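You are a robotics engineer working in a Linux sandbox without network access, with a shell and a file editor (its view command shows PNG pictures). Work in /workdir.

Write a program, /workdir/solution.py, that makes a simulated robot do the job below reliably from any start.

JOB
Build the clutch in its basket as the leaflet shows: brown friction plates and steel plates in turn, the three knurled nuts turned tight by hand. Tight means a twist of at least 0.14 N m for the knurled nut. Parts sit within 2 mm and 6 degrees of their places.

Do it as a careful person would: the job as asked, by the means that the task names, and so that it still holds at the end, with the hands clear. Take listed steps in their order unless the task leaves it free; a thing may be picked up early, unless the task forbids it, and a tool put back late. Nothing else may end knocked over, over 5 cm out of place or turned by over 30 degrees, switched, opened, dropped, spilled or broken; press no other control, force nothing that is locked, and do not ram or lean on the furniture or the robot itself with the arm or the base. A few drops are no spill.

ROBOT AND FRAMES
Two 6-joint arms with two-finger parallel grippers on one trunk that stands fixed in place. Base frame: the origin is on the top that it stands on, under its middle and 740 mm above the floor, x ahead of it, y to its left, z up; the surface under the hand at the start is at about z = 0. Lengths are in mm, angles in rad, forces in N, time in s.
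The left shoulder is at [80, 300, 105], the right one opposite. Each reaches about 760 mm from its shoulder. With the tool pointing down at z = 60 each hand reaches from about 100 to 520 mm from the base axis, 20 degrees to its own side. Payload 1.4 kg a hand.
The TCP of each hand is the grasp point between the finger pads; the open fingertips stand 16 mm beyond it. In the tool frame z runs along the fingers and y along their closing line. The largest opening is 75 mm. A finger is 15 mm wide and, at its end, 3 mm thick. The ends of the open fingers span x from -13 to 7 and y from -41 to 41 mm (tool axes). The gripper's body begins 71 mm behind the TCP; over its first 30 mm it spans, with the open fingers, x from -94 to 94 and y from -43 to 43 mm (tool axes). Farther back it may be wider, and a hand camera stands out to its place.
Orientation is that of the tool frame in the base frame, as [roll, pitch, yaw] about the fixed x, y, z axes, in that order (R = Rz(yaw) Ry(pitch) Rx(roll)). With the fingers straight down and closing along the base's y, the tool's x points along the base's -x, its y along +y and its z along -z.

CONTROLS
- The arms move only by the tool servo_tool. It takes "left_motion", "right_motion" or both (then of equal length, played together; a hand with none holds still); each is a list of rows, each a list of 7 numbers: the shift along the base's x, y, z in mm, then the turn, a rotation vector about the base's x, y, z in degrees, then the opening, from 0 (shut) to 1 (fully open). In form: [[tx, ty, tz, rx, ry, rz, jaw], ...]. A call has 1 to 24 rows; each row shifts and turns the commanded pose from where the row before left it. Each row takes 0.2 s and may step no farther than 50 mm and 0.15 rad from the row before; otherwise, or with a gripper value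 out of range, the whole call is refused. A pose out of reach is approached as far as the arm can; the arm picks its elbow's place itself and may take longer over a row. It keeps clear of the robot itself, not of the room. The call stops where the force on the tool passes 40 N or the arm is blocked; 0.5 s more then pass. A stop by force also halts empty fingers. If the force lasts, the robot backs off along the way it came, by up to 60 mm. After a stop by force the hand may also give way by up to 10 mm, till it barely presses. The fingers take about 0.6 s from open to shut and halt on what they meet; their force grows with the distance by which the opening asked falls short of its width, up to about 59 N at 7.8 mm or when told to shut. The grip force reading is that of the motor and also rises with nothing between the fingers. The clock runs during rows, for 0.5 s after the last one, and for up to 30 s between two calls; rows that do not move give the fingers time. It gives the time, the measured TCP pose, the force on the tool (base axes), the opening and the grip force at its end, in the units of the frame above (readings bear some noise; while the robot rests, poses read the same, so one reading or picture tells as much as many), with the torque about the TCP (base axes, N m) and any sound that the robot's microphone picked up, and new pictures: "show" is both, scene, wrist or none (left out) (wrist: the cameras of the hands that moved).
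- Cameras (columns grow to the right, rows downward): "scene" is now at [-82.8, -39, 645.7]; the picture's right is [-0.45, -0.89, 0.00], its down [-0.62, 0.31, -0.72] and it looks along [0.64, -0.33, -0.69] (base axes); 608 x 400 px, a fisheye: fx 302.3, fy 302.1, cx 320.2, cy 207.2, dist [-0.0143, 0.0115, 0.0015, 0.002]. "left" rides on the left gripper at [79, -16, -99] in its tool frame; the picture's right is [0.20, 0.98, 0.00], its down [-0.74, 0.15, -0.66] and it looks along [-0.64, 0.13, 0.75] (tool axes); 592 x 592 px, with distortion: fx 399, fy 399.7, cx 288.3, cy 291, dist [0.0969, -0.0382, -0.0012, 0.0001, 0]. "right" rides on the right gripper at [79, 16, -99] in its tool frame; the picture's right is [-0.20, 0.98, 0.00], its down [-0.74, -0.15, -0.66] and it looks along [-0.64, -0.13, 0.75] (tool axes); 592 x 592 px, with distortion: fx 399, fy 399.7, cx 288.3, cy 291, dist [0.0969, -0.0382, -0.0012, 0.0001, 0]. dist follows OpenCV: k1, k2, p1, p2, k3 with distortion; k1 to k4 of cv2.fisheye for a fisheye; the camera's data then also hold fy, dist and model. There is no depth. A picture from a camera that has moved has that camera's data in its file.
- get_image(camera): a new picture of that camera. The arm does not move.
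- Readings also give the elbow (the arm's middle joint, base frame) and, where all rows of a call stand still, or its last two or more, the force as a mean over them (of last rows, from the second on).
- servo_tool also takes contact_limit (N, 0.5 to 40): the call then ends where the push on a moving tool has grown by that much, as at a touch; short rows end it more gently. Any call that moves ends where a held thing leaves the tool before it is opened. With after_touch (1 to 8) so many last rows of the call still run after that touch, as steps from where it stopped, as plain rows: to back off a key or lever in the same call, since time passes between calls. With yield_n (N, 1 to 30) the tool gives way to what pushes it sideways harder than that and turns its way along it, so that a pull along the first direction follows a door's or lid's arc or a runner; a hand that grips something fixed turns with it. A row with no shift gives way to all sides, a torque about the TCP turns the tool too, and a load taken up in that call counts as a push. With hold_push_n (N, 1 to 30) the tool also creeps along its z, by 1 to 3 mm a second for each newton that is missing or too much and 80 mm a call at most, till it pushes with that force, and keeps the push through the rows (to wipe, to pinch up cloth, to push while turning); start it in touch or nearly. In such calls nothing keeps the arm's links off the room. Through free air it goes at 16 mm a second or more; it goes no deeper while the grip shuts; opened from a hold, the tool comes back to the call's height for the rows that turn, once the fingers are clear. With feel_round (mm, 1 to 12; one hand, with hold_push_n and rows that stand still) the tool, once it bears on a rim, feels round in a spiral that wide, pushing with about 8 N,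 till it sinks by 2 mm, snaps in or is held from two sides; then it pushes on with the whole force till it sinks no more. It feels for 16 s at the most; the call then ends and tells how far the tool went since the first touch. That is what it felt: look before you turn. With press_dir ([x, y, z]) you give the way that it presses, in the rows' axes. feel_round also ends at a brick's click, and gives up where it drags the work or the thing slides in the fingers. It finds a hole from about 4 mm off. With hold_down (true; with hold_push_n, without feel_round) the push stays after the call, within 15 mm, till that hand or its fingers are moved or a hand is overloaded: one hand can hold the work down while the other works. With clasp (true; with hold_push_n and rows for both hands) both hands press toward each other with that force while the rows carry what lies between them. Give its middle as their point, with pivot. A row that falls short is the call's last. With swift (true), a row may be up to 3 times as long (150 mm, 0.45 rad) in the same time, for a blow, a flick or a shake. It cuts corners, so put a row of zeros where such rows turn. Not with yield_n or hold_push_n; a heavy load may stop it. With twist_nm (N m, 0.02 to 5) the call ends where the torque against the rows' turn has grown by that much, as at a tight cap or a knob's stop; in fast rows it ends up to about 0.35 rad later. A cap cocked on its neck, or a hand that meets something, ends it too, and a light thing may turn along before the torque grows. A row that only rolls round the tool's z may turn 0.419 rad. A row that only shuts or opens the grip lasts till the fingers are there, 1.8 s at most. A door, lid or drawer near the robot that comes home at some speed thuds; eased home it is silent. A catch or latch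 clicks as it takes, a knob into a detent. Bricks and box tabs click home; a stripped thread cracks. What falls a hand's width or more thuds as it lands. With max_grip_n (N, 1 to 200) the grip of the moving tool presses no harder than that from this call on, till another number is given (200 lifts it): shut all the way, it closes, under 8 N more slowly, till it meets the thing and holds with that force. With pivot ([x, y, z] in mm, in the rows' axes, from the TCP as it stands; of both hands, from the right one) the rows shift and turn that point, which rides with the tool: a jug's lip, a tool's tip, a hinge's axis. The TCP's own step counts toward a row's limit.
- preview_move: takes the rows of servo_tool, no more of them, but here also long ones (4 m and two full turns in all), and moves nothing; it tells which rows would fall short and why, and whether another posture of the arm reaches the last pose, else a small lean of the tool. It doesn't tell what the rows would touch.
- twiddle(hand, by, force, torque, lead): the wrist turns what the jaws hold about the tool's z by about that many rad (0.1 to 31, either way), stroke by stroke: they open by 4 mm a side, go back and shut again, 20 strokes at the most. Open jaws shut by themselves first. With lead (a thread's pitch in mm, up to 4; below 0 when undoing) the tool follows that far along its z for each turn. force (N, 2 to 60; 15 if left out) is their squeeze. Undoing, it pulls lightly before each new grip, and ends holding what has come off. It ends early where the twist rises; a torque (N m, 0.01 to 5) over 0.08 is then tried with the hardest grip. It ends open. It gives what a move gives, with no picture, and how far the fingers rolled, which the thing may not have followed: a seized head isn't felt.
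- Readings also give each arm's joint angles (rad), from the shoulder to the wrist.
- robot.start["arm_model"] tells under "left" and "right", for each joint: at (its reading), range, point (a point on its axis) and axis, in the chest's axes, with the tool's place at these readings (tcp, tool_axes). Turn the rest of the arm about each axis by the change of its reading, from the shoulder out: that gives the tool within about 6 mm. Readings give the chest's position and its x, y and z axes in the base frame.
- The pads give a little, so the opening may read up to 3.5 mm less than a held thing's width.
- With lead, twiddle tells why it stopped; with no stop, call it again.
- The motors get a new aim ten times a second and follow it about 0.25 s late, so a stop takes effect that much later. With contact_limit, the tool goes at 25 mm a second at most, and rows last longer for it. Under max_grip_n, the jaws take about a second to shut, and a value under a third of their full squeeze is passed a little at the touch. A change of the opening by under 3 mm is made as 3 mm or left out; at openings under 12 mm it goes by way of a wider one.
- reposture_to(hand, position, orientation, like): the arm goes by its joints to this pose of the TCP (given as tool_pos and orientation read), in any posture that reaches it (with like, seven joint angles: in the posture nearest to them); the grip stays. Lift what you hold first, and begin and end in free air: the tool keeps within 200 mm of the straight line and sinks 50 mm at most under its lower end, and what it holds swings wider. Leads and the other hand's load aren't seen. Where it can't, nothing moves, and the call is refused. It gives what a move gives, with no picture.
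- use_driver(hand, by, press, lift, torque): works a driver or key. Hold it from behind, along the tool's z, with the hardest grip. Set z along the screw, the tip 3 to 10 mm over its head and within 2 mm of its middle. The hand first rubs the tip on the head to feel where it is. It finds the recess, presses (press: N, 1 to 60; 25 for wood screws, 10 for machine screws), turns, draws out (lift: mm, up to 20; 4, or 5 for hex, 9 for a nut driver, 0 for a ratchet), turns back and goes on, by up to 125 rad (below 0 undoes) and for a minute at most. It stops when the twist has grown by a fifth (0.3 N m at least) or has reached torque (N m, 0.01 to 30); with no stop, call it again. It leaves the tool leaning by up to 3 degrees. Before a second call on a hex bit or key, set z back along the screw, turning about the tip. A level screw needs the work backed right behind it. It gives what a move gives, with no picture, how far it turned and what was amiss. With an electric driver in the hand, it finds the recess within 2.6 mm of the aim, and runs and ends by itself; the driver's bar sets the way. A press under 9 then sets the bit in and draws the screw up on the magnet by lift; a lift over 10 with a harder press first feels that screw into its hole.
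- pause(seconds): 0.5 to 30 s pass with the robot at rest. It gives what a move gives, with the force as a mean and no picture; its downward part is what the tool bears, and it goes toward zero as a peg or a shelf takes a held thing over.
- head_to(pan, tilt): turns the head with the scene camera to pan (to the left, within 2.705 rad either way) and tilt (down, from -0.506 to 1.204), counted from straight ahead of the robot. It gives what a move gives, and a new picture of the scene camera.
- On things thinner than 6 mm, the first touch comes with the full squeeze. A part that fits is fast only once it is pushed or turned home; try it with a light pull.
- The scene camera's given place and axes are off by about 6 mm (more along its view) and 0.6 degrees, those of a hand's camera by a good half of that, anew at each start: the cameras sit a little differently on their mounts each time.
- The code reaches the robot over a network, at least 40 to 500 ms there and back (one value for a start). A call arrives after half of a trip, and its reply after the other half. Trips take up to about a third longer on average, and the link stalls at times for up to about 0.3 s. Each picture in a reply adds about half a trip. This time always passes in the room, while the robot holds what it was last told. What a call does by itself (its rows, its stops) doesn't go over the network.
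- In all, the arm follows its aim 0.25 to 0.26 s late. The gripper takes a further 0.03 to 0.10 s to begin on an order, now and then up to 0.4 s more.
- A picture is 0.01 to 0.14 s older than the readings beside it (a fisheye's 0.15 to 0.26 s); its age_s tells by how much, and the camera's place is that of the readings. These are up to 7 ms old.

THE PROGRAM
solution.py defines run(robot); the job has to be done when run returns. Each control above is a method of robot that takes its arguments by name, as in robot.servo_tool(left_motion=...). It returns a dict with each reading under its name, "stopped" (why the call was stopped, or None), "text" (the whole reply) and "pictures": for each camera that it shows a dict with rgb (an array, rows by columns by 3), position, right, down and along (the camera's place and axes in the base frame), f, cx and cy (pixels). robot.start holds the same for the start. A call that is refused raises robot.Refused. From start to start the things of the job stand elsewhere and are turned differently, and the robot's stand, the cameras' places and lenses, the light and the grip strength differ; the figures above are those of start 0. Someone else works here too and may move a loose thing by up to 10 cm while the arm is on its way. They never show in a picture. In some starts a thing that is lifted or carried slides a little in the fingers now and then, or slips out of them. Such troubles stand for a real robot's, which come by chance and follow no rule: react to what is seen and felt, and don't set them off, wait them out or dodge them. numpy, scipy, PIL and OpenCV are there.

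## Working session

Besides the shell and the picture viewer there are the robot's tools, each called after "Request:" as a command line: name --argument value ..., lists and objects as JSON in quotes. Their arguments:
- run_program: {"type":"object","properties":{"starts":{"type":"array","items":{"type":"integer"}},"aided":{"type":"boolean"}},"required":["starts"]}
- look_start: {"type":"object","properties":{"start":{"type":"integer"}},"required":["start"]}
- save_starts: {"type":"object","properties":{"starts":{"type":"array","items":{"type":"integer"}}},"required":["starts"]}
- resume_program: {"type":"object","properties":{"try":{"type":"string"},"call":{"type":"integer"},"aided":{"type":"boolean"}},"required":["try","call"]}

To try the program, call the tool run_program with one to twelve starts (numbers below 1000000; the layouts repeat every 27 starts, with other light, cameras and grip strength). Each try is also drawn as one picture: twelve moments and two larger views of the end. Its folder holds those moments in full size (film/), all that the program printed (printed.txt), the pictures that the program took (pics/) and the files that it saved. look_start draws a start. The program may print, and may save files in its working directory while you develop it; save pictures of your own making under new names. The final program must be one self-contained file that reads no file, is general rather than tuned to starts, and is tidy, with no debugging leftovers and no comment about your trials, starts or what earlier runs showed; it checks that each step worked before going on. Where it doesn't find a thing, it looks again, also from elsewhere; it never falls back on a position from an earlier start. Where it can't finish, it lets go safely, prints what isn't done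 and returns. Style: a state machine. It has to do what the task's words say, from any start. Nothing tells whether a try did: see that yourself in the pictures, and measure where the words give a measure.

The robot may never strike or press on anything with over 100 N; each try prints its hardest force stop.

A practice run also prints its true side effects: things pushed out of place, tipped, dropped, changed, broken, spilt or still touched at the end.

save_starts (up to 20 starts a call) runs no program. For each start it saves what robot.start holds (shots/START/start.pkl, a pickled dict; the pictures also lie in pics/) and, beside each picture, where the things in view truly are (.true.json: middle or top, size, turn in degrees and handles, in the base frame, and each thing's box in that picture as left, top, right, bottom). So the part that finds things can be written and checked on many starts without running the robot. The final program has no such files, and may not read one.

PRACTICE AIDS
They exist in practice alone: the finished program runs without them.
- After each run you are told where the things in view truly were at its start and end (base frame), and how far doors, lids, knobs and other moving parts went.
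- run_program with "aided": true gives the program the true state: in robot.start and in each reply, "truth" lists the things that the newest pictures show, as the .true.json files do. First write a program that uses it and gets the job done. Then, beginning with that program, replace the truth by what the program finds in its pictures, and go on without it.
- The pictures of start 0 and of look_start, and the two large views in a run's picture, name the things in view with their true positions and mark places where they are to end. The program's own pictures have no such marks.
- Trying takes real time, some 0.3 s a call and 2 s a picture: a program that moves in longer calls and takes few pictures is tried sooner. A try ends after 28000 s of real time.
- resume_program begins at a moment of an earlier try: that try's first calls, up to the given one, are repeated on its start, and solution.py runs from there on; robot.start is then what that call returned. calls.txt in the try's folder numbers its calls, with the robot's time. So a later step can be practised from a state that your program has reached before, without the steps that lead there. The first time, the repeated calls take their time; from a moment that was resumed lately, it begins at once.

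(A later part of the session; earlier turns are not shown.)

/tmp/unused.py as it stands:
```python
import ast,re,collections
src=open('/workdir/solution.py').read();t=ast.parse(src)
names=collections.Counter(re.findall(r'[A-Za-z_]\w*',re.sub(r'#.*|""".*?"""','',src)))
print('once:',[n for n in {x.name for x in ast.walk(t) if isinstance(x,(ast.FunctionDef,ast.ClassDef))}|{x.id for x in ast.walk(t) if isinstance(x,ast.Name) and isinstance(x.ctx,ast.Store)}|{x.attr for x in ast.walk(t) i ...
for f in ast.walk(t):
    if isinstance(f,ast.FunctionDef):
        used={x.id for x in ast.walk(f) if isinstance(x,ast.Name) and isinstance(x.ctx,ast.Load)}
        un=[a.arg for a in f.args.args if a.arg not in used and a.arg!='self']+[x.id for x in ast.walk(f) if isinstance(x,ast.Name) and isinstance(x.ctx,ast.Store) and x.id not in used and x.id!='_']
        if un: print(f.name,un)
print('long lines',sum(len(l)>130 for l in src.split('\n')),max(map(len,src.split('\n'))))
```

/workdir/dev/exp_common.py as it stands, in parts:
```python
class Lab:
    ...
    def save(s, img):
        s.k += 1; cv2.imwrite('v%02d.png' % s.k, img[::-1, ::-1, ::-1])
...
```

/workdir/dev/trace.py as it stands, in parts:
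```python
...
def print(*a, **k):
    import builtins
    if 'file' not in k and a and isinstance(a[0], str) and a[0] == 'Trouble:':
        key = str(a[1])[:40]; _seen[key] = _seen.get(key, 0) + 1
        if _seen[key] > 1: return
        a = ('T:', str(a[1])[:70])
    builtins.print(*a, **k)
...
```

View /tmp/a.png

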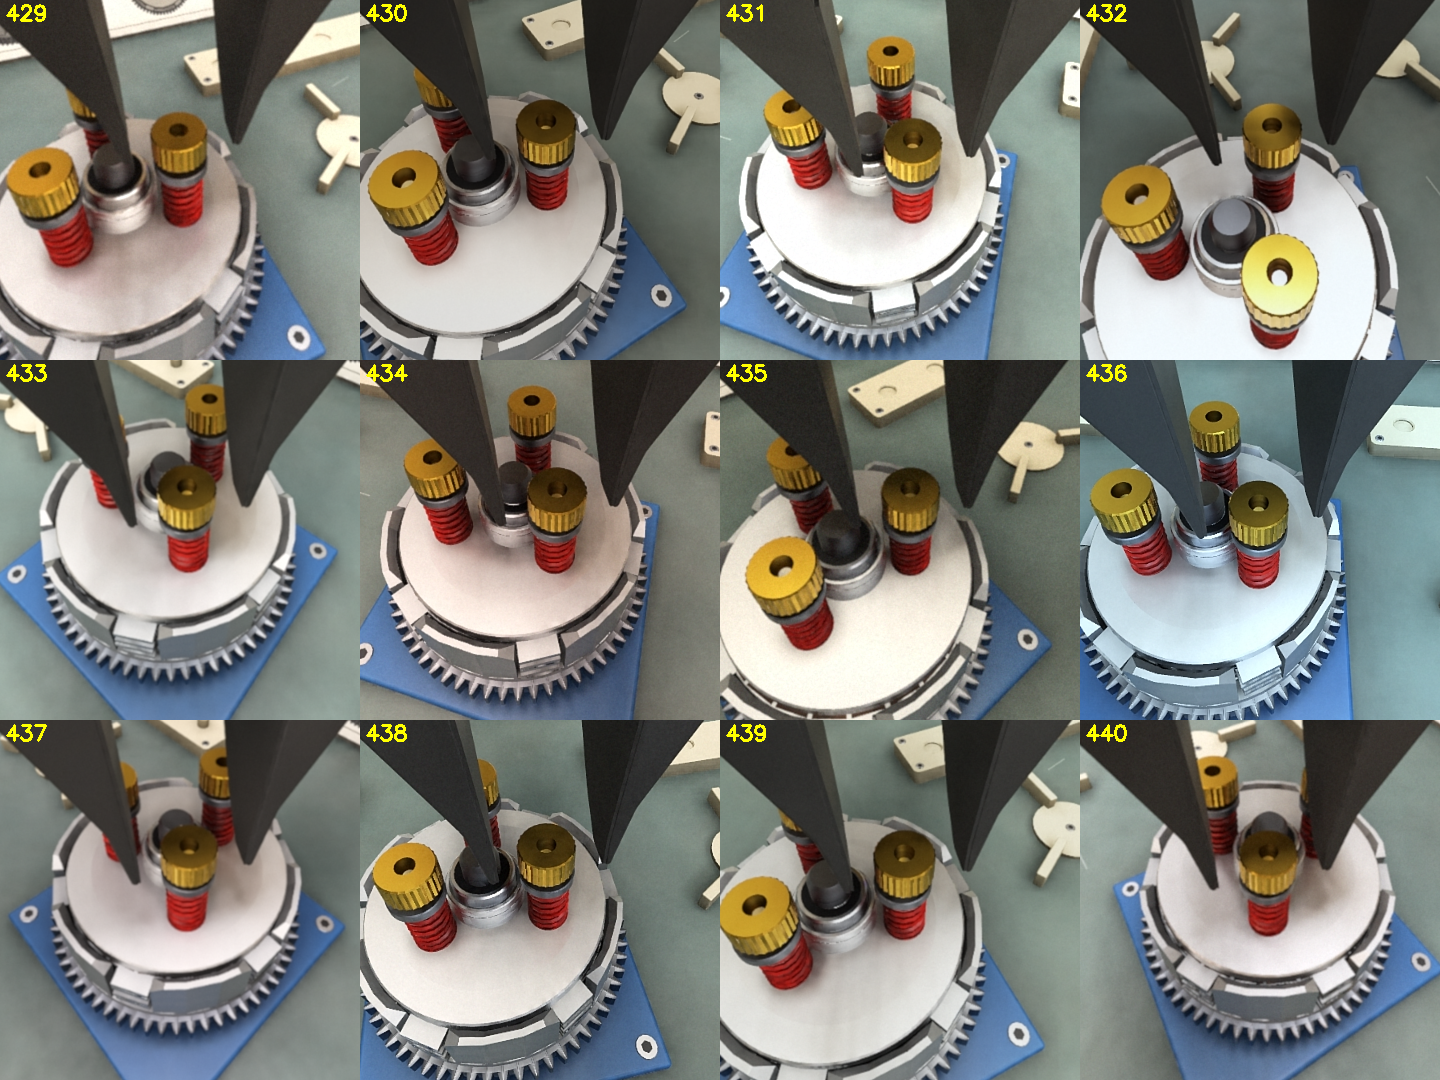

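View /tmp/b.png

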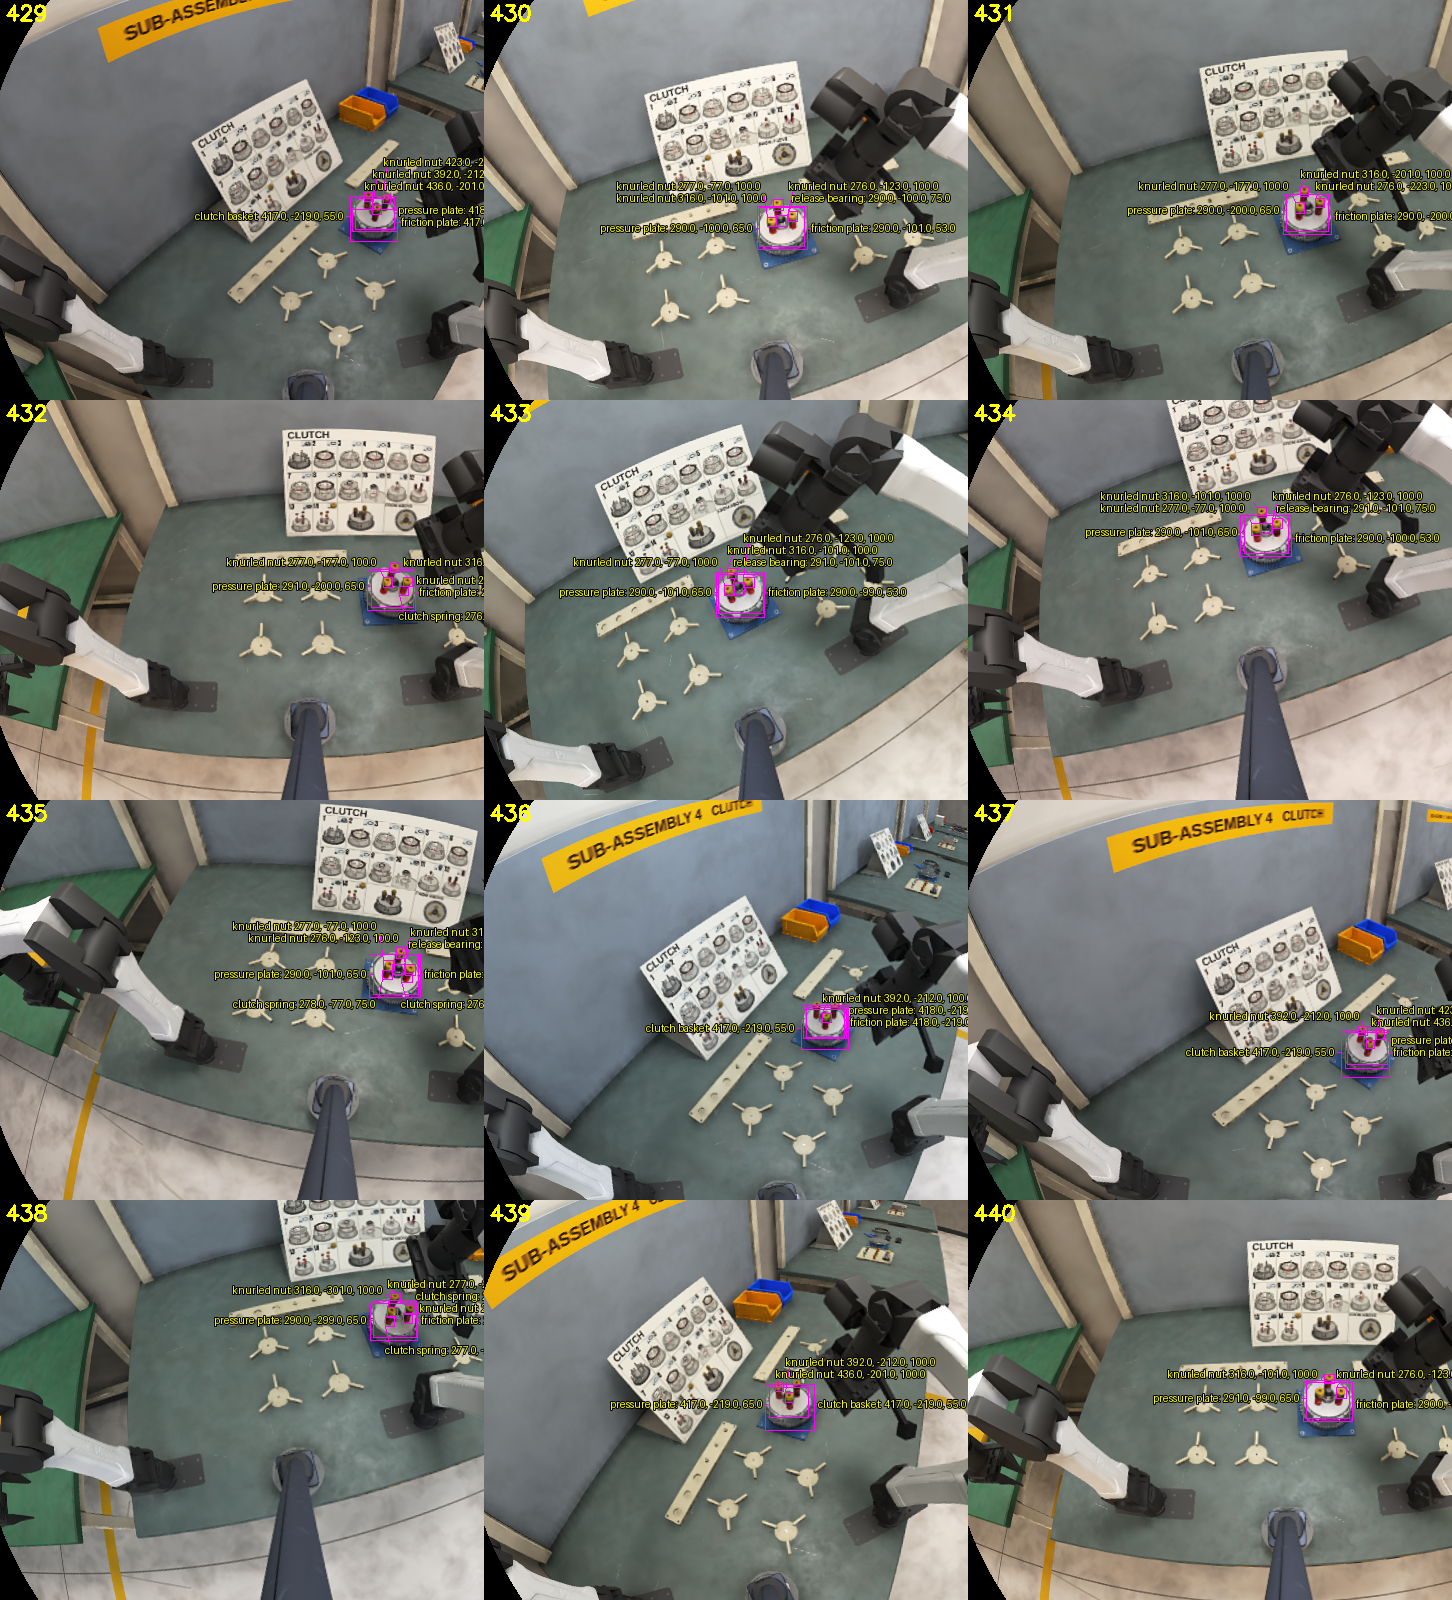

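```bash
cd /workdir; ls runs/029_start440 | head; tail -30 runs/029_start440/calls.txt | cut -c1-260; sed -n '/^class Job/,$p' solution.py | head -330
```

```text
calls.txt
film
film.png
pics
printed.txt
solution.py
575 1199.9 s servo_tool
576 1200.8 s servo_tool
577 1203.2 s servo_tool
578 1204.2 s servo_tool
579 1205.2 s servo_tool
580 1206.2 s servo_tool
581 1207.1 s servo_tool
582 1208.0 s servo_tool
583 1209.0 s servo_tool
584 1209.9 s servo_tool
585 1210.8 s servo_tool
586 1212.3 s servo_tool
587 1213.5 s servo_tool
588 1214.4 s servo_tool
589 1215.4 s servo_tool
590 1216.4 s servo_tool
591 1217.3 s servo_tool
592 1218.3 s servo_tool
593 1219.2 s servo_tool
594 1220.2 s servo_tool
595 1221.2 s servo_tool
596 1222.1 s servo_tool
597 1223.0 s servo_tool
598 1223.9 s servo_tool
599 1224.9 s servo_tool
600 1225.8 s servo_tool
601 1226.8 s servo_tool
602 1228.0 s servo_tool
603 1229.3 s servo_tool
604 1230.8 s servo_tool
class Job:
    """The state machine. Each state does its part and returns the next state, or None at the end."""

    def __init__(self, robot):
        self.robot, self.world = robot, World(robot)
        self.todo = leaflet_steps()
        self.arm = self.world.main
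        self.part = self.plan = self.stroke = None
        self.outlooks, self.rounds, self.setbacks = {}, 0, 0
        self.mishaps = Trouble, robot.Refused, ValueError, IndexError, QhullError, cv2.error

    def run(self):
        state = self.prepare
        while state and self.setbacks < PATIENCE:
            try:
                state = state()
            except self.mishaps as trouble:
                print('Trouble:', trouble)
                state, self.setbacks = self.recover, self.setbacks + 1
                if self.part:
                    self.part.tries += 1
        with suppress(*self.mishaps):
            self.finish()
        left = [step.kind for step in self.todo]
        if left:
            print('Not done:', ', '.join('%d x %s' % (left.count(kind), kind.name) for kind in dict.fromkeys(left)))

    # -- moves that the states share

    def travel(self, arm, q):
        world = self.world
        load = (world.load.kind, world.held) if world.load else None
        arm.follow(Space(world.solids(arm)).route(arm, q, load))
        if arm.cut_short:
            if 'would meet' in arm.cut_short:
                arm.refused += [arm.q] + [q] * bool(apart(q, arm.q) < 120)
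            raise Trouble('the %s arm did not get through: %s' % (arm.hand, arm.cut_short))

    def rise(self, arm, height):
        """Lifts the hand straight out of its work."""
        q = arm.angles(arm.aim)
        arm.follow([raised(arm, q, h) for h in np.linspace(0, height, 4)[1:]], step=14)

    def engage(self, arm):
        """Parks the other arm, and lets this one learn its errors on the basket if it hasn't yet."""
        for other in self.world.arms:
            if other is not arm and norm(other.q - PARKED) > 0.3:
                self.travel(other, PARKED)
        self.arm = arm
        if arm.calibrated:
            return
        for distance, rolls in ((330, (0, 40, -40)), (250, (70, 45)), (250, (-70, -45)), (380, (20, -20))):
            if (distance < 350 or not arm.calibrated) and self.turn_to(arm, 40 * UP, [distance], rolls):
                self.world.look(arm)
        if not arm.calibrated:
            raise Trouble('the %s hand does not see the basket' % arm.hand)

    def turn_to(self, arm, p, distances, rolls):
        """Brings a hand's camera to where it sees p; tells whether there is such a place."""
        space, arm.jaw = Space(self.world.solids(arm)), OPEN
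        for q in islice(viewpoints(arm, space, p, distances, rolls, 15 if arm.calibrated else 35), 2):
            with suppress(NoWay):
                self.travel(arm, q)
                return True
        return False

    def scan(self, arm, least=3):
        """Looks at the largest stretch of bench that has not been seen; tells whether there was one."""
        world, arm.jaw = self.world, OPEN
        wanted = ~world.seen & world.likely(self.rounds)
        if arm not in self.outlooks:
            self.outlooks[arm] = outlooks(arm, Space(world.solids(arm)), CELLS[wanted], self.rounds)
        choices = self.outlooks[arm]
        gains = [covered(arm, q, CELLS[wanted]).sum() for q in choices]
        if not choices or max(gains) < least:
            return False
        best = np.argmax([gain / (1 + 0.3 * norm(q - arm.q)) for gain, q in zip(gains, choices)])
        self.engage(arm)
        with suppress(NoWay):
            self.travel(arm, choices.pop(best))
            world.perceive(arm)
        return True

    def miss(self, part, radius):
        """A part is not where it was thought to be, and has to be looked for."""
        self.world.forget(part, radius)
        self.outlooks, self.setbacks = {}, self.setbacks + 1
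        return self.choose

    def sight(self):
        """Looks at the part in the hand and at what lies under it."""
        view = self.world.look(self.arm)
        if not self.holding() or not self.world.weigh(view, self.arm):
            raise Trouble('the %s is not in the fingers as it should be' % self.part.kind.name)
        return view

    def holding(self):
        return -5 < self.arm.width - self.plan.grip.width < 4

    # -- planning

    def goals(self, arm, part):
        """Where a part may go next."""
        world, step = self.world, self.todo[0]
        due = part.kind is step.kind and not any(p is not part and in_clutch(p) for p in world.loose())
        goals = [step.goal(world.fixture.basket)] if due and (arm is world.main or part.kind is not NUT) else []
        goals += world.spots(arm, part, np.eye(3), DETOUR * (1 + part.moves) * due)
        if part.kind in SMALL and 40 < tilt(part.T) < (140 if part.kind.either_way else 181):
            for heading in (pi, pi / 2, -pi / 2):
                goals += world.spots(arm, part, rz(heading) @ ry(pi / 2), DETOUR * (3 + part.moves))[:1]
        if part.kind in (PIN, NUT) and tilt(part.T) > 140:
            goals += world.spots(arm, part, rx(pi), DETOUR * (5 + part.moves))[:1]
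        return goals

    def plan_for(self, part, *ignored):
        world, best = self.world, None
        for arm in world.arms:
            extra = 0 if arm is self.arm else 4
            bound = (best.cost if best else np.inf) - extra - 6 * (arm is not world.main)
            if bound > 0 and norm((part.p - arm.base())[:2]) < 760:
                plan = make_plan(arm, part, self.goals(arm, part), world.solids(arm, part, *ignored), bound)
                if plan:
                    plan.cost += extra + 6 * (arm is not world.main)
                    best = plan
        return best

    def topmost(self, part):
        """The part that has to be moved first in order to get at this one."""
        passed = [part]
        while True:
            above = [p for p in self.world.loose() if p not in passed and lies_on(p, passed[-1])]
            if not above:
                return passed[-1]
            passed.append(max(above, key=lambda p: p.p[2]))

    # -- states

    def prepare(self):
        world = self.world
        world.find_bench()
        for arm in world.arms:
            if not world.find_mount(arm, self.robot.start['pictures'][arm.hand]):
                self.travel(arm, folded(0))
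                world.find_mount(arm, arm.play([], 0, show='wrist')['pictures'][arm.hand])
        self.engage(world.main)
        return self.survey

    def survey(self):
        return self.survey if self.scan(self.world.main, 30) else self.choose

    def search(self):
        """Looks on for a part that is missing; in the end all over again, from other sides and farther out."""
        world = self.world
        if not any(self.scan(arm) for arm in sorted(world.arms, key=lambda arm: arm is not self.arm)):
            self.rounds, self.outlooks, world.seen[:] = self.rounds + 1, {}, False
            world.ghosts = []
            if self.rounds > 5:
                print('No', self.todo[0].kind.name, 'is to be found')
                return None
        return self.choose

    def choose(self):
        world = self.world
        if not self.todo:
            return None
        parts = [p for p in world.loose() if in_clutch(p)] or world.loose(self.todo[0].kind)
        if not parts:
            return self.search

        def effort(part):
            reach = norm((part.p - world.main.base())[:2])
            return 200 * part.tries + 400 * (self.topmost(part) is not part) + abs(reach - 330) + 3 * tilt(part.T) % 540

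        self.part = self.topmost(min(parts, key=effort))
        if self.part.tries >= 4:
            world.ghosts.append(self.part)
            return self.miss(self.part, 0)
        return self.inspect

    def inspect(self):
        """Looks at the part from near by, till the way to take it is settled."""
        world, part, seen = self.world, self.part, []
        self.plan = self.plan_for(part) if part.sure > 1 else None
        while len(seen) < 6 and seen[-3:] != [False] * 3:
            if self.plan:
                arm, grip = self.plan.arm, self.plan.grip
                self.engage(arm)
                arm.jaw, q = grip.loose, arm.reach(self.plan.take @ inv(grip.held))
                self.travel(arm, raised(arm, q, HOVER))
            else:
                arm = min(world.arms, key=lambda a: norm((part.p - a.base())[:2]) - 200 * (a is world.main))
                self.engage(arm)
                sides = np.roll(SIDES, -part.tries - len(seen), 0)
                if not any(self.turn_to(arm, part.p, (180, 205, 235, 300), rolls) for rolls in sides):
                    raise Trouble('the %s cannot be looked at' % part.kind.name)
            view, had_plan = world.perceive(arm), self.plan
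            seen.append(part.view is view.given)
            if part not in world.parts:
                break
            seat = self.todo[0].pose(world.fixture.basket)
            if part.kind is NUT is self.todo[0].kind and part.tries < 3 and sits(part, seat, 7):
                return self.run_down
            if part.kind is self.todo[0].kind and sits(part, seat):
                return self.check
            if self.topmost(part) is not part:
                return self.choose
            if had_plan and any(seen[-2:]) and renew(self.plan, part, world.solids(arm, part)):
                return self.grasp
            self.plan = self.plan_for(part) if seen[-1] else None
            if seen[-1] and not self.plan and not had_plan:
                return self.make_room
        if part in world.parts and any(seen):
            raise Trouble('the %s does not show well enough' % part.kind.name)
        return self.miss(part, 150)

    def make_room(self):
        """Where the fingers can't get at a part, moves a neighbour aside or draws the part itself away."""
        part = self.part
        gaps = {p: norm((p.p - part.p)[:2]) - p.kind.radius - part.kind.radius for p in self.world.loose() if p is not part}
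        near = sorted((p for p in gaps if gaps[p] < 60 and p.moves < 2), key=gaps.get)
        for k, other in enumerate(near):
            if (part.tries > 1 or self.plan_for(part, *near[:k + 1])) and self.plan_for(self.topmost(other)):
                self.part = self.topmost(other)
                part.tries += 1
                return self.inspect
        return self.rake

    def rake(self):
        """Draws a part toward the nearer arm with the fingertips."""
        world, part = self.world, self.part
        arm = min(world.arms, key=lambda a: norm((part.p - a.base())[:2]))
        stroke = None if in_clutch(part) else raking(arm, part, world.solids(arm, part))
        if not stroke:
            raise Trouble('there is no way to take the %s' % part.kind.name)
        first, last, way = stroke
        self.engage(arm)
        q, arm.jaw = arm.reach(first), 0.0
        self.travel(arm, raised(arm, q, HOVER))
        arm.follow([raised(arm, q, 14)], step=12)
        arm.settle(arm.tool(raised(arm, q, 14)), 2, 3, 2)
        arm.follow([raised(arm, q, -PRESS)], step=6)
        arm.glide(lifted(last, -PRESS), step=6)
        self.rise(arm, HOVER)
        part.T, part.sure, self.setbacks = pose(None, way) @ part.T, 0.0, self.setbacks + 1
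        world.seen[norm((CELLS - part.p)[:, :2], axis=1) < 150], self.outlooks = False, {}
        return self.inspect

    def grasp(self):
        world, arm, part, grip = self.world, self.arm, self.part, self.plan.grip
        tool = self.plan.take @ inv(grip.held)
        q = arm.reach(tool)
        part.barred.append(tool)
        top = apply(part.T, part.kind.shape.skin(2))[:, 2].max() - apply(tool, 16 * UP)[2]
        above = raised(arm, q, np.clip(top, 0, 20) + 6)
        arm.follow([above], step=13)
        arm.settle(arm.tool(above), 1.5, 3, 2)
        arm.follow([raised(arm, q, h) for h in (4, -1 - grip.sink)], step=7)
        if not arm.cut_short:
            arm.settle(lifted(tool, -grip.sink), 2, 1, 2)
        if arm.cut_short or norm(gap(tool, arm.tool())[:3]) > 3.5:
            raise Trouble('the fingers did not get round the %s' % part.kind.name)
        arm.grip(grip.squeeze, max_grip_n=HARDEST)
        if not self.holding():
            arm.grip(grip.loose)
            raise Trouble('the fingers missed the %s' % part.kind.name)
        world.load, world.held = part, grip.held.copy()
        world.held[::2, 3] = (inv(arm.tool()) @ self.plan.take)[::2, 3]
        self.rise(arm, max(HOVER, STUD_TOP + 15 - part.p[2] + part.kind.half) if in_clutch(part) else HOVER)
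        self.sight()
        part.barred = []
        return self.carry

    def carry(self):
        """Brings the part over the best place for it, as it lies in the fingers."""
        world, arm, part, plan = self.world, self.arm, self.part, self.plan
        plan.grip = Grip(world.held, plan.grip.width, plan.grip.loose)
        options = []
        for goal in self.goals(arm, part) + world.spots(arm, part, DOWN @ world.held[:3, :3], 7 * DETOUR):
            cost = goal.cost + slant_cost(part.kind, plan.grip, goal) + 100 * (goal.seat and part.balked)
            if cost < min([option[0] for option in options] + [np.inf]):
                more, put = best_put(arm, part.kind, plan.grip, goal, Space(world.solids(arm), goal.T[:3, 3]))
                options.append((cost + more, goal, put))
        cost, plan.goal, plan.put = min(options + [(np.inf, None, None)], key=lambda option: option[0])
        if cost == np.inf:
            raise Trouble('there is no place for the %s' % part.kind.name)
        height = plan.goal.hover - (plan.put - plan.goal.T)[2, 3]
        self.travel(arm, raised(arm, arm.reach(plan.put @ inv(world.held)), height))
        return self.insert if plan.goal.seat else self.put_down

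    def put_down(self):
        world, arm, part, put = self.world, self.arm, self.part, self.plan.put
        if not self.holding():
            raise Trouble('the %s has left the fingers' % part.kind.name)
        world.weigh(world.look(arm), arm)
        q = arm.reach(put @ inv(world.held))
        arm.follow([raised(arm, q, h) for h in (28, 12, 4, -3)], step=10)
        self.let_go(HOVER)
        part.T, part.sure, part.moves, part.tries, part.balked = put, 1.1, part.moves + 1, 0, False
        self.setbacks += 1
        world.perceive(arm)
        return self.choose

    def let_go(self, height):
        self.arm.grip(self.plan.grip.loose)
        self.world.load = None
        self.rise(self.arm, height)

    def insert(self):
        """Lines the part up by sight just over its place, and lowers it till it is in."""
        world, arm, part, plan, step = self.world, self.arm, self.part, self.plan, self.todo[0]
        above = max(plan.goal.entry - (plan.put - plan.goal.T)[2, 3], 0) + 3
        put, dropped = inv(world.fixture.basket) @ plan.put, part.kind in (FRICTION, STEEL)

        def tool(height):
            T = lifted(world.fixture.basket @ put, height) @ inv(world.held)
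            return pose(None, aside * T[:3, 0] * [1, 1, 0]) @ T

        def lower(*heights, **options):
            if norm(gap(plan.grip.held, world.held) / np.repeat([4.5, 0.15], 3)) > 1:
                raise Trouble('the %s has slid in the fingers' % part.kind.name)
            arm.glide(*map(tool, heights), **options)

        self.sight()
        for aside in np.roll(ASIDE, -part.tries)[:5] * (part.kind in SMALL):
            lower(above + 5, above)
            self.sight()
            lower(above - 1, above - 3, -1.5 if dropped else -3, step=5)
            if dropped and not self.holding():
                break
            self.sight()
```

```bash
cd /workdir; sed -n '2355,2540p' solution.py; head -40 solution.py; grep -n "open(\|pickle\|truth\|imwrite\|\.save(\|print(" solution.py; grep -n -i "trial\|start [0-9]\|earlier run\|debug\|layout" solution.py; python /tmp/unused.py 2>&1 | tail -5
```

```text
        self.sight()
        for aside in np.roll(ASIDE, -part.tries)[:5] * (part.kind in SMALL):
            lower(above + 5, above)
            self.sight()
            lower(above - 1, above - 3, -1.5 if dropped else -3, step=5)
            if dropped and not self.holding():
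                break
            self.sight()
            off = gap(tool(0) @ world.held, part.T)
            if norm(off[:2]) < step.slack[0] and off[2] < step.slack[1]:
                break
            self.rise(arm, above + 10 - off[2])
        else:
            part.balked = True
            raise Trouble('the %s does not go into its place' % part.kind.name)
        if part.kind is NUT:
            return self.start_thread
        self.let_go(STUD_TOP + 12 - step.release[0] - (part.kind.half if part.kind in SMALL else 0))
        return self.check

    def start_thread(self):
        """Turns the nut onto its thread with the grip that has brought it, and tries it with a light pull."""
        world, arm, part = self.world, self.arm, self.part
        arm.play(screwing(arm, arm.tool(arm.angles(arm.aim)) @ world.held, world.held), 0, twist_nm=0.2)
        tool, nut = arm.tool(), arm.tool() @ world.held
        arm.glide(lifted(tool, 8), step=4)
        self.sight()
        if part.p[2] - NUT.half > STUD_TOP + 1:
            part.balked = part.tries > 3
            raise Trouble('the nut has not taken its thread')
        arm.glide(tool)
        part.T = nut
        arm.grip(NUT_FREE)
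        world.load = None
        self.rise(arm, 10)
        return self.run_down

    def stroke_path(self, height, step):
        return self.stroke.path(self.todo[0].pose(self.world.fixture.basket, height)[:3, 3], step)

    def wind_back(self, height, force=None):
        """Turns the open fingers back round the nut for a new stroke, and shuts them on it if a force is given."""
        arm, path = self.arm, self.stroke_path(height, 0.28)
        arm.play([q for q in path[::-1] if arm.sign * (arm.q[5] - q[5]) > 0.05] or path[:1], swift=True)
        if force:
            arm.grip(0, max_grip_n=force)
            if abs(arm.width - 2 * NUT.radius) > 4:
                arm.grip(NUT_FREE, max_grip_n=HARDEST)
                raise Trouble('the fingers missed the nut')

    def spin(self, height):
        """Gives the nut a light, quick stroke; tells how far it has gone down, and whether it has met something."""
        arm = self.arm
        self.wind_back(height, 18)
        roll = arm.q[5]
        arm.play(self.stroke_path(height, 0.3)[1:], 0, swift=True, twist_nm=0.08)
        stopped, turned = arm.cut_short, arm.sign * (arm.q[5] - roll)
        arm.grip(NUT_FREE, max_grip_n=HARDEST)
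        if stopped and 'torque' not in stopped:
            raise Trouble('the nut could not be turned')
        return PITCH * turned / (2 * pi), bool(stopped)

    def twists(self, height, force=None):
        """Makes a stroke in short steps, and gives the twist at the wrist after each."""
        self.wind_back(height, force)
        for q in self.stroke_path(height, 0.125)[1:]:
            self.arm.play([q], 0)
            if self.arm.cut_short:
                self.arm.grip(NUT_FREE)
                raise Trouble('the nut could not be turned')
            yield self.arm.twist

    def nut_height(self, height):
        """Sees how high the nut, thought to be at a height, stands on its stud."""
        world, part, step = self.world, self.part, self.todo[0]
        part.T = step.pose(world.fixture.basket, height)
        view = world.look(self.arm)
        fit = refit(view, part, spread(1, 2, 0.7, 1))
        part.T = view.ranged(fit.T, part.p, spread(0.3, 3, 0, 0))
        if fit.score < 0.33 or not sits(part, step.pose(world.fixture.basket), 8):
            raise Trouble('the nut is not to be seen on its stud')
        return part.p[2] - NUT.half

    def run_down(self):
        """Turns the nut down with light, long strokes till it meets its retainer."""
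        world, arm, step = self.world, self.world.main, self.todo[0]
        height = self.part.p[2] - NUT.half
        self.engage(arm)
        self.stroke, arm.jaw = Stroke(arm, step.pose(world.fixture.basket, height)[:3, 3]), NUT_FREE
        q = min(self.stroke_path(height, 0.1), key=lambda q: abs(q[5] - arm.q[5]))
        if norm(gap(arm.tool(q), arm.tool())[:2]) > 12:
            self.travel(arm, raised(arm, q, 25))
        arm.glide(lifted(arm.tool(q), 6), arm.tool(q))
        height, idle = self.nut_height(height), 0
        while idle < 3:
            gone, stopped = 0.0, False
            for _ in range(8):
                if not stopped and gone < np.clip(height - step.floor + 0.5, 1, 2.6):
                    down, stopped = self.spin(height - gone)
                    gone += down
            before, height = height, self.nut_height(height - gone)
            if height < step.floor + 1.5 and (stopped or before - height < 0.4):
                return self.tighten
            idle += before - height < 0.4
        raise Trouble('the nut does not run down its stud')

    def tighten(self):
        """Turns the nut on with the hardest grip, till the fingers slip on it with well over the twist that is asked."""
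        height, borne, tight = self.part.p[2] - NUT.half, [], False
        friction = np.mean(list(islice(self.twists(height), 8)))
        while not tight and len(borne) < 120:
            for twist in self.twists(height, HARDEST):
                borne.append(twist - friction)
                tight = len(borne) >= 14 and np.mean(borne[-8:]) > 1.25 * TIGHT
                if tight:
                    break
            self.arm.grip(NUT_FREE)
        if not tight:
            raise Trouble('the nut does not get tight')
        self.rise(self.arm, 25)
        return self.done

    def check(self):
        """Sees whether the part sits in its place; if not, it counts as loose again."""
        world, arm, part, step = self.world, self.arm, self.part, self.todo[0]
        views, poses = [], []
        for rolls in (None, (0, 30, -30), (70, 45), (-70, -45)):
            part.T = step.pose(world.fixture.basket)
            if rolls and not self.turn_to(arm, part.p, [190], rolls):
                continue
            view = world.look(arm)
            seat = step.pose(world.fixture.basket)
            world.seated(view, part, seat)
            if part.score > FOUND + 0.05 and sits(part, seat):
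                if part.kind is NUT:
                    print('Not done: a nut is on its stud, but has not been felt to be tight')
                return self.done
            views, poses = views + [view], poses + [part.T] * bool(part.score > FOUND)
        if not world.locate(part, views, poses):
            self.miss(part, 300)
        raise Trouble('the %s does not sit in its place' % part.kind.name)

    def done(self):
        self.part.built, self.part, self.setbacks = True, None, 0
        self.todo.pop(0)
        return self.choose

    def recover(self):
        """Gets the hand clear. A part that is still in it goes on its way; one that has left it is looked for."""
        world, arm = self.world, self.arm
        if not world.furniture or arm.mount is None:
            return self.prepare
        part, tool = world.load, arm.tool()
        over_basket, holds = norm(tool[:2, 3]) < 75, part and self.holding()
        lowest = (tool @ world.held)[2, 3] - part.kind.half if holds else tool[2, 3] - 16
        if lowest < (STUD_TOP + 8 if over_basket else 35):
            self.rise(arm, STUD_TOP + 14 - lowest if over_basket else HOVER)
        if not part:
            return self.choose
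        if holds and self.holding():
            part.balked |= not world.weigh(world.look(arm), arm)
            return self.carry
        world.load, part.T = None, tool @ world.held
        if norm(part.p[:2]) < 140 and part.kind is self.todo[0].kind and part.kind is not NUT:
            return self.check
        self.miss(part, 250)
        return self.survey

    def finish(self):
        """Puts down what is still held, and takes the hand away."""
        world, arm = self.world, self.arm
        if world.load:
            world.load.balked = True
            with suppress(*self.mishaps):
                self.carry()
            skin, floor = apply(arm.tool() @ world.held, world.load.kind.shape.skin(2)), world.floor(world.load)
            under = floor[cKDTree(skin[:, :2]).query(floor[:, :2])[0] < 4, 2]
            with suppress(*self.mishaps):
                arm.glide(lifted(arm.tool(), max(under, default=0) - skin[:, 2].min()))
            self.let_go(HOVER)
        if world.furniture:
            self.travel(arm, folded(arm.q[0]))


def run(robot):
    Job(robot).run()
"""Builds the clutch in its basket: plates, pressure plate, bearing, pin, springs, retainers and nuts.

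Everything is reckoned in the frame of the work fixture: the origin on the table under the basket,
x toward the racks, z up. Edge models of the fixture and of the parts are fitted to the pictures;
the fits on the fixture also correct the arms' readings. A state machine finds each part, clears it,
takes it, lines it up over its place by sight, sets it and checks it.
"""
from contextlib import suppress
from copy import copy
from dataclasses import dataclass, field
from itertools import combinations, islice, product

import cv2
import numpy as np
from numpy import cos, pi, radians, sin
from numpy.linalg import inv, norm
from scipy.spatial import ConvexHull, QhullError, cKDTree

# ---------------------------------------------------------------- geometry

UP = np.array([0.0, 0.0, 1.0])
DOWN = np.diag([-1.0, 1.0, -1.0])


def unit(v):
    v = np.asarray(v, float)
    return v / (norm(v, axis=-1, keepdims=True) + 1e-12)


def rx(a):
    return np.array([[1, 0, 0], [0, cos(a), -sin(a)], [0, sin(a), cos(a)]])


def ry(a):
    return np.array([[cos(a), 0, sin(a)], [0, 1, 0], [-sin(a), 0, cos(a)]])


def rz(a):
    return np.array([[cos(a), -sin(a), 0], [sin(a), cos(a), 0], [0, 0, 1]])

2050:                print('Trouble:', trouble)
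2058:            print('Not done:', ', '.join('%d x %s' % (left.count(kind), kind.name) for kind in dict.fromkeys(left)))
2190:                print('No', self.todo[0].kind.name, 'is to be found')
2490:                    print('Not done: a nut is on its stud, but has not been felt to be tight')
1660:    trials = [(part.T, sigmas, 0.015) for sigmas in ((1.5, 1, 0.7), (3, 2, 1.5, 1, 0.7), (6, 4, 2.5, 1.5, 1, 0.7))]
1662:        trials.append((part.T @ FLIP, (6, 4, 2.5, 1.5, 1, 0.7), 0.04))
1663:    for T, sigmas, margin in trials:
once: []
long lines 0 129
```

```bash
cd /workdir; cat > /tmp/sheet.py <<'E'
import sys,glob,numpy as np,cv2
from PIL import Image
d,a,b,out=sys.argv[1],int(sys.argv[2]),int(sys.argv[3]),sys.argv[4]
S=int(sys.argv[5]) if len(sys.argv)>5 else 180
fs=sorted((f for f in glob.glob('/workdir/runs/%s/pics/*.png'%d) if 'scene' not in f),key=lambda f:int(f.split('/')[-1].split('_')[0]))
print(len(fs))
ims=[]
for f in fs:
    n=int(f.split('/')[-1].split('_')[0])
    if a<=n<=b:
        im=cv2.resize(np.array(Image.open(f).convert('RGB'))[::-1,::-1][110:592,55:537],(S,S),interpolation=cv2.INTER_AREA).copy()
        cv2.putText(im,str(n)+f.split('_')[-1][0],(3,16),0,.55,(255,255,0),2);ims.append(im)
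W=1800//S
while len(ims)%W: ims.append(0*ims[0])
Image.fromarray(np.vstack([np.hstack(ims[i:i+W]) for i in range(0,len(ims),W)])).save(out)
E
for s in 432 434 435 436; do ls runs/029_start$s/pics/*.png | wc -l; ls runs/029_start$s/pics/*.png | tail -1; done
python /tmp/sheet.py 029_start435 0 90 /tmp/s435.png; python /tmp/sheet.py 029_start434 70 170 /tmp/s434.png
```

```text
144
runs/029_start432/pics/600_right.png
180
runs/029_start434/pics/704_right.png
149
runs/029_start435/pics/627_right.png
168
runs/029_start436/pics/691_right.png
148
179
```

View /tmp/s435.png

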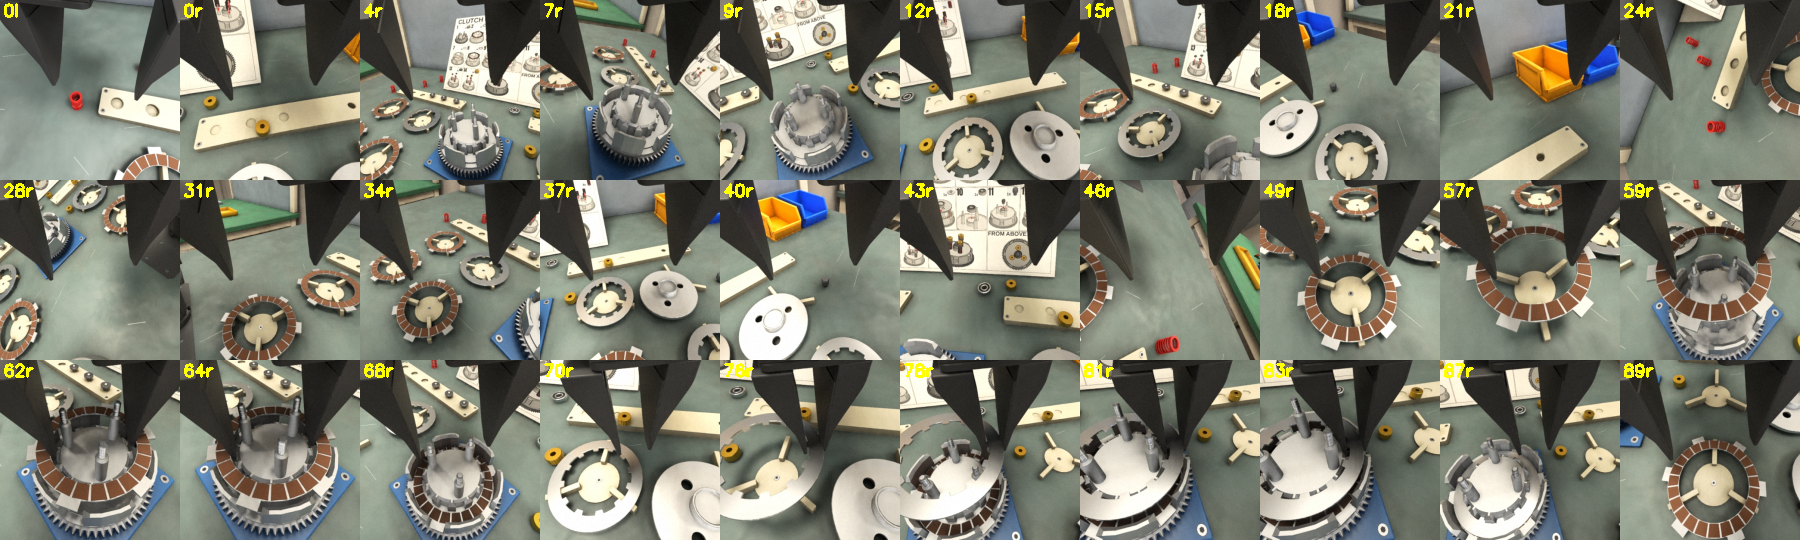

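```bash
cd /workdir; python /tmp/sheet.py 029_start435 89 230 /tmp/s435.png; python /tmp/sheet.py 029_start434 205 470 /tmp/s434.png; python /tmp/sheet.py 029_start436 215 340 /tmp/s436.png
```

```text
148
179
167
```

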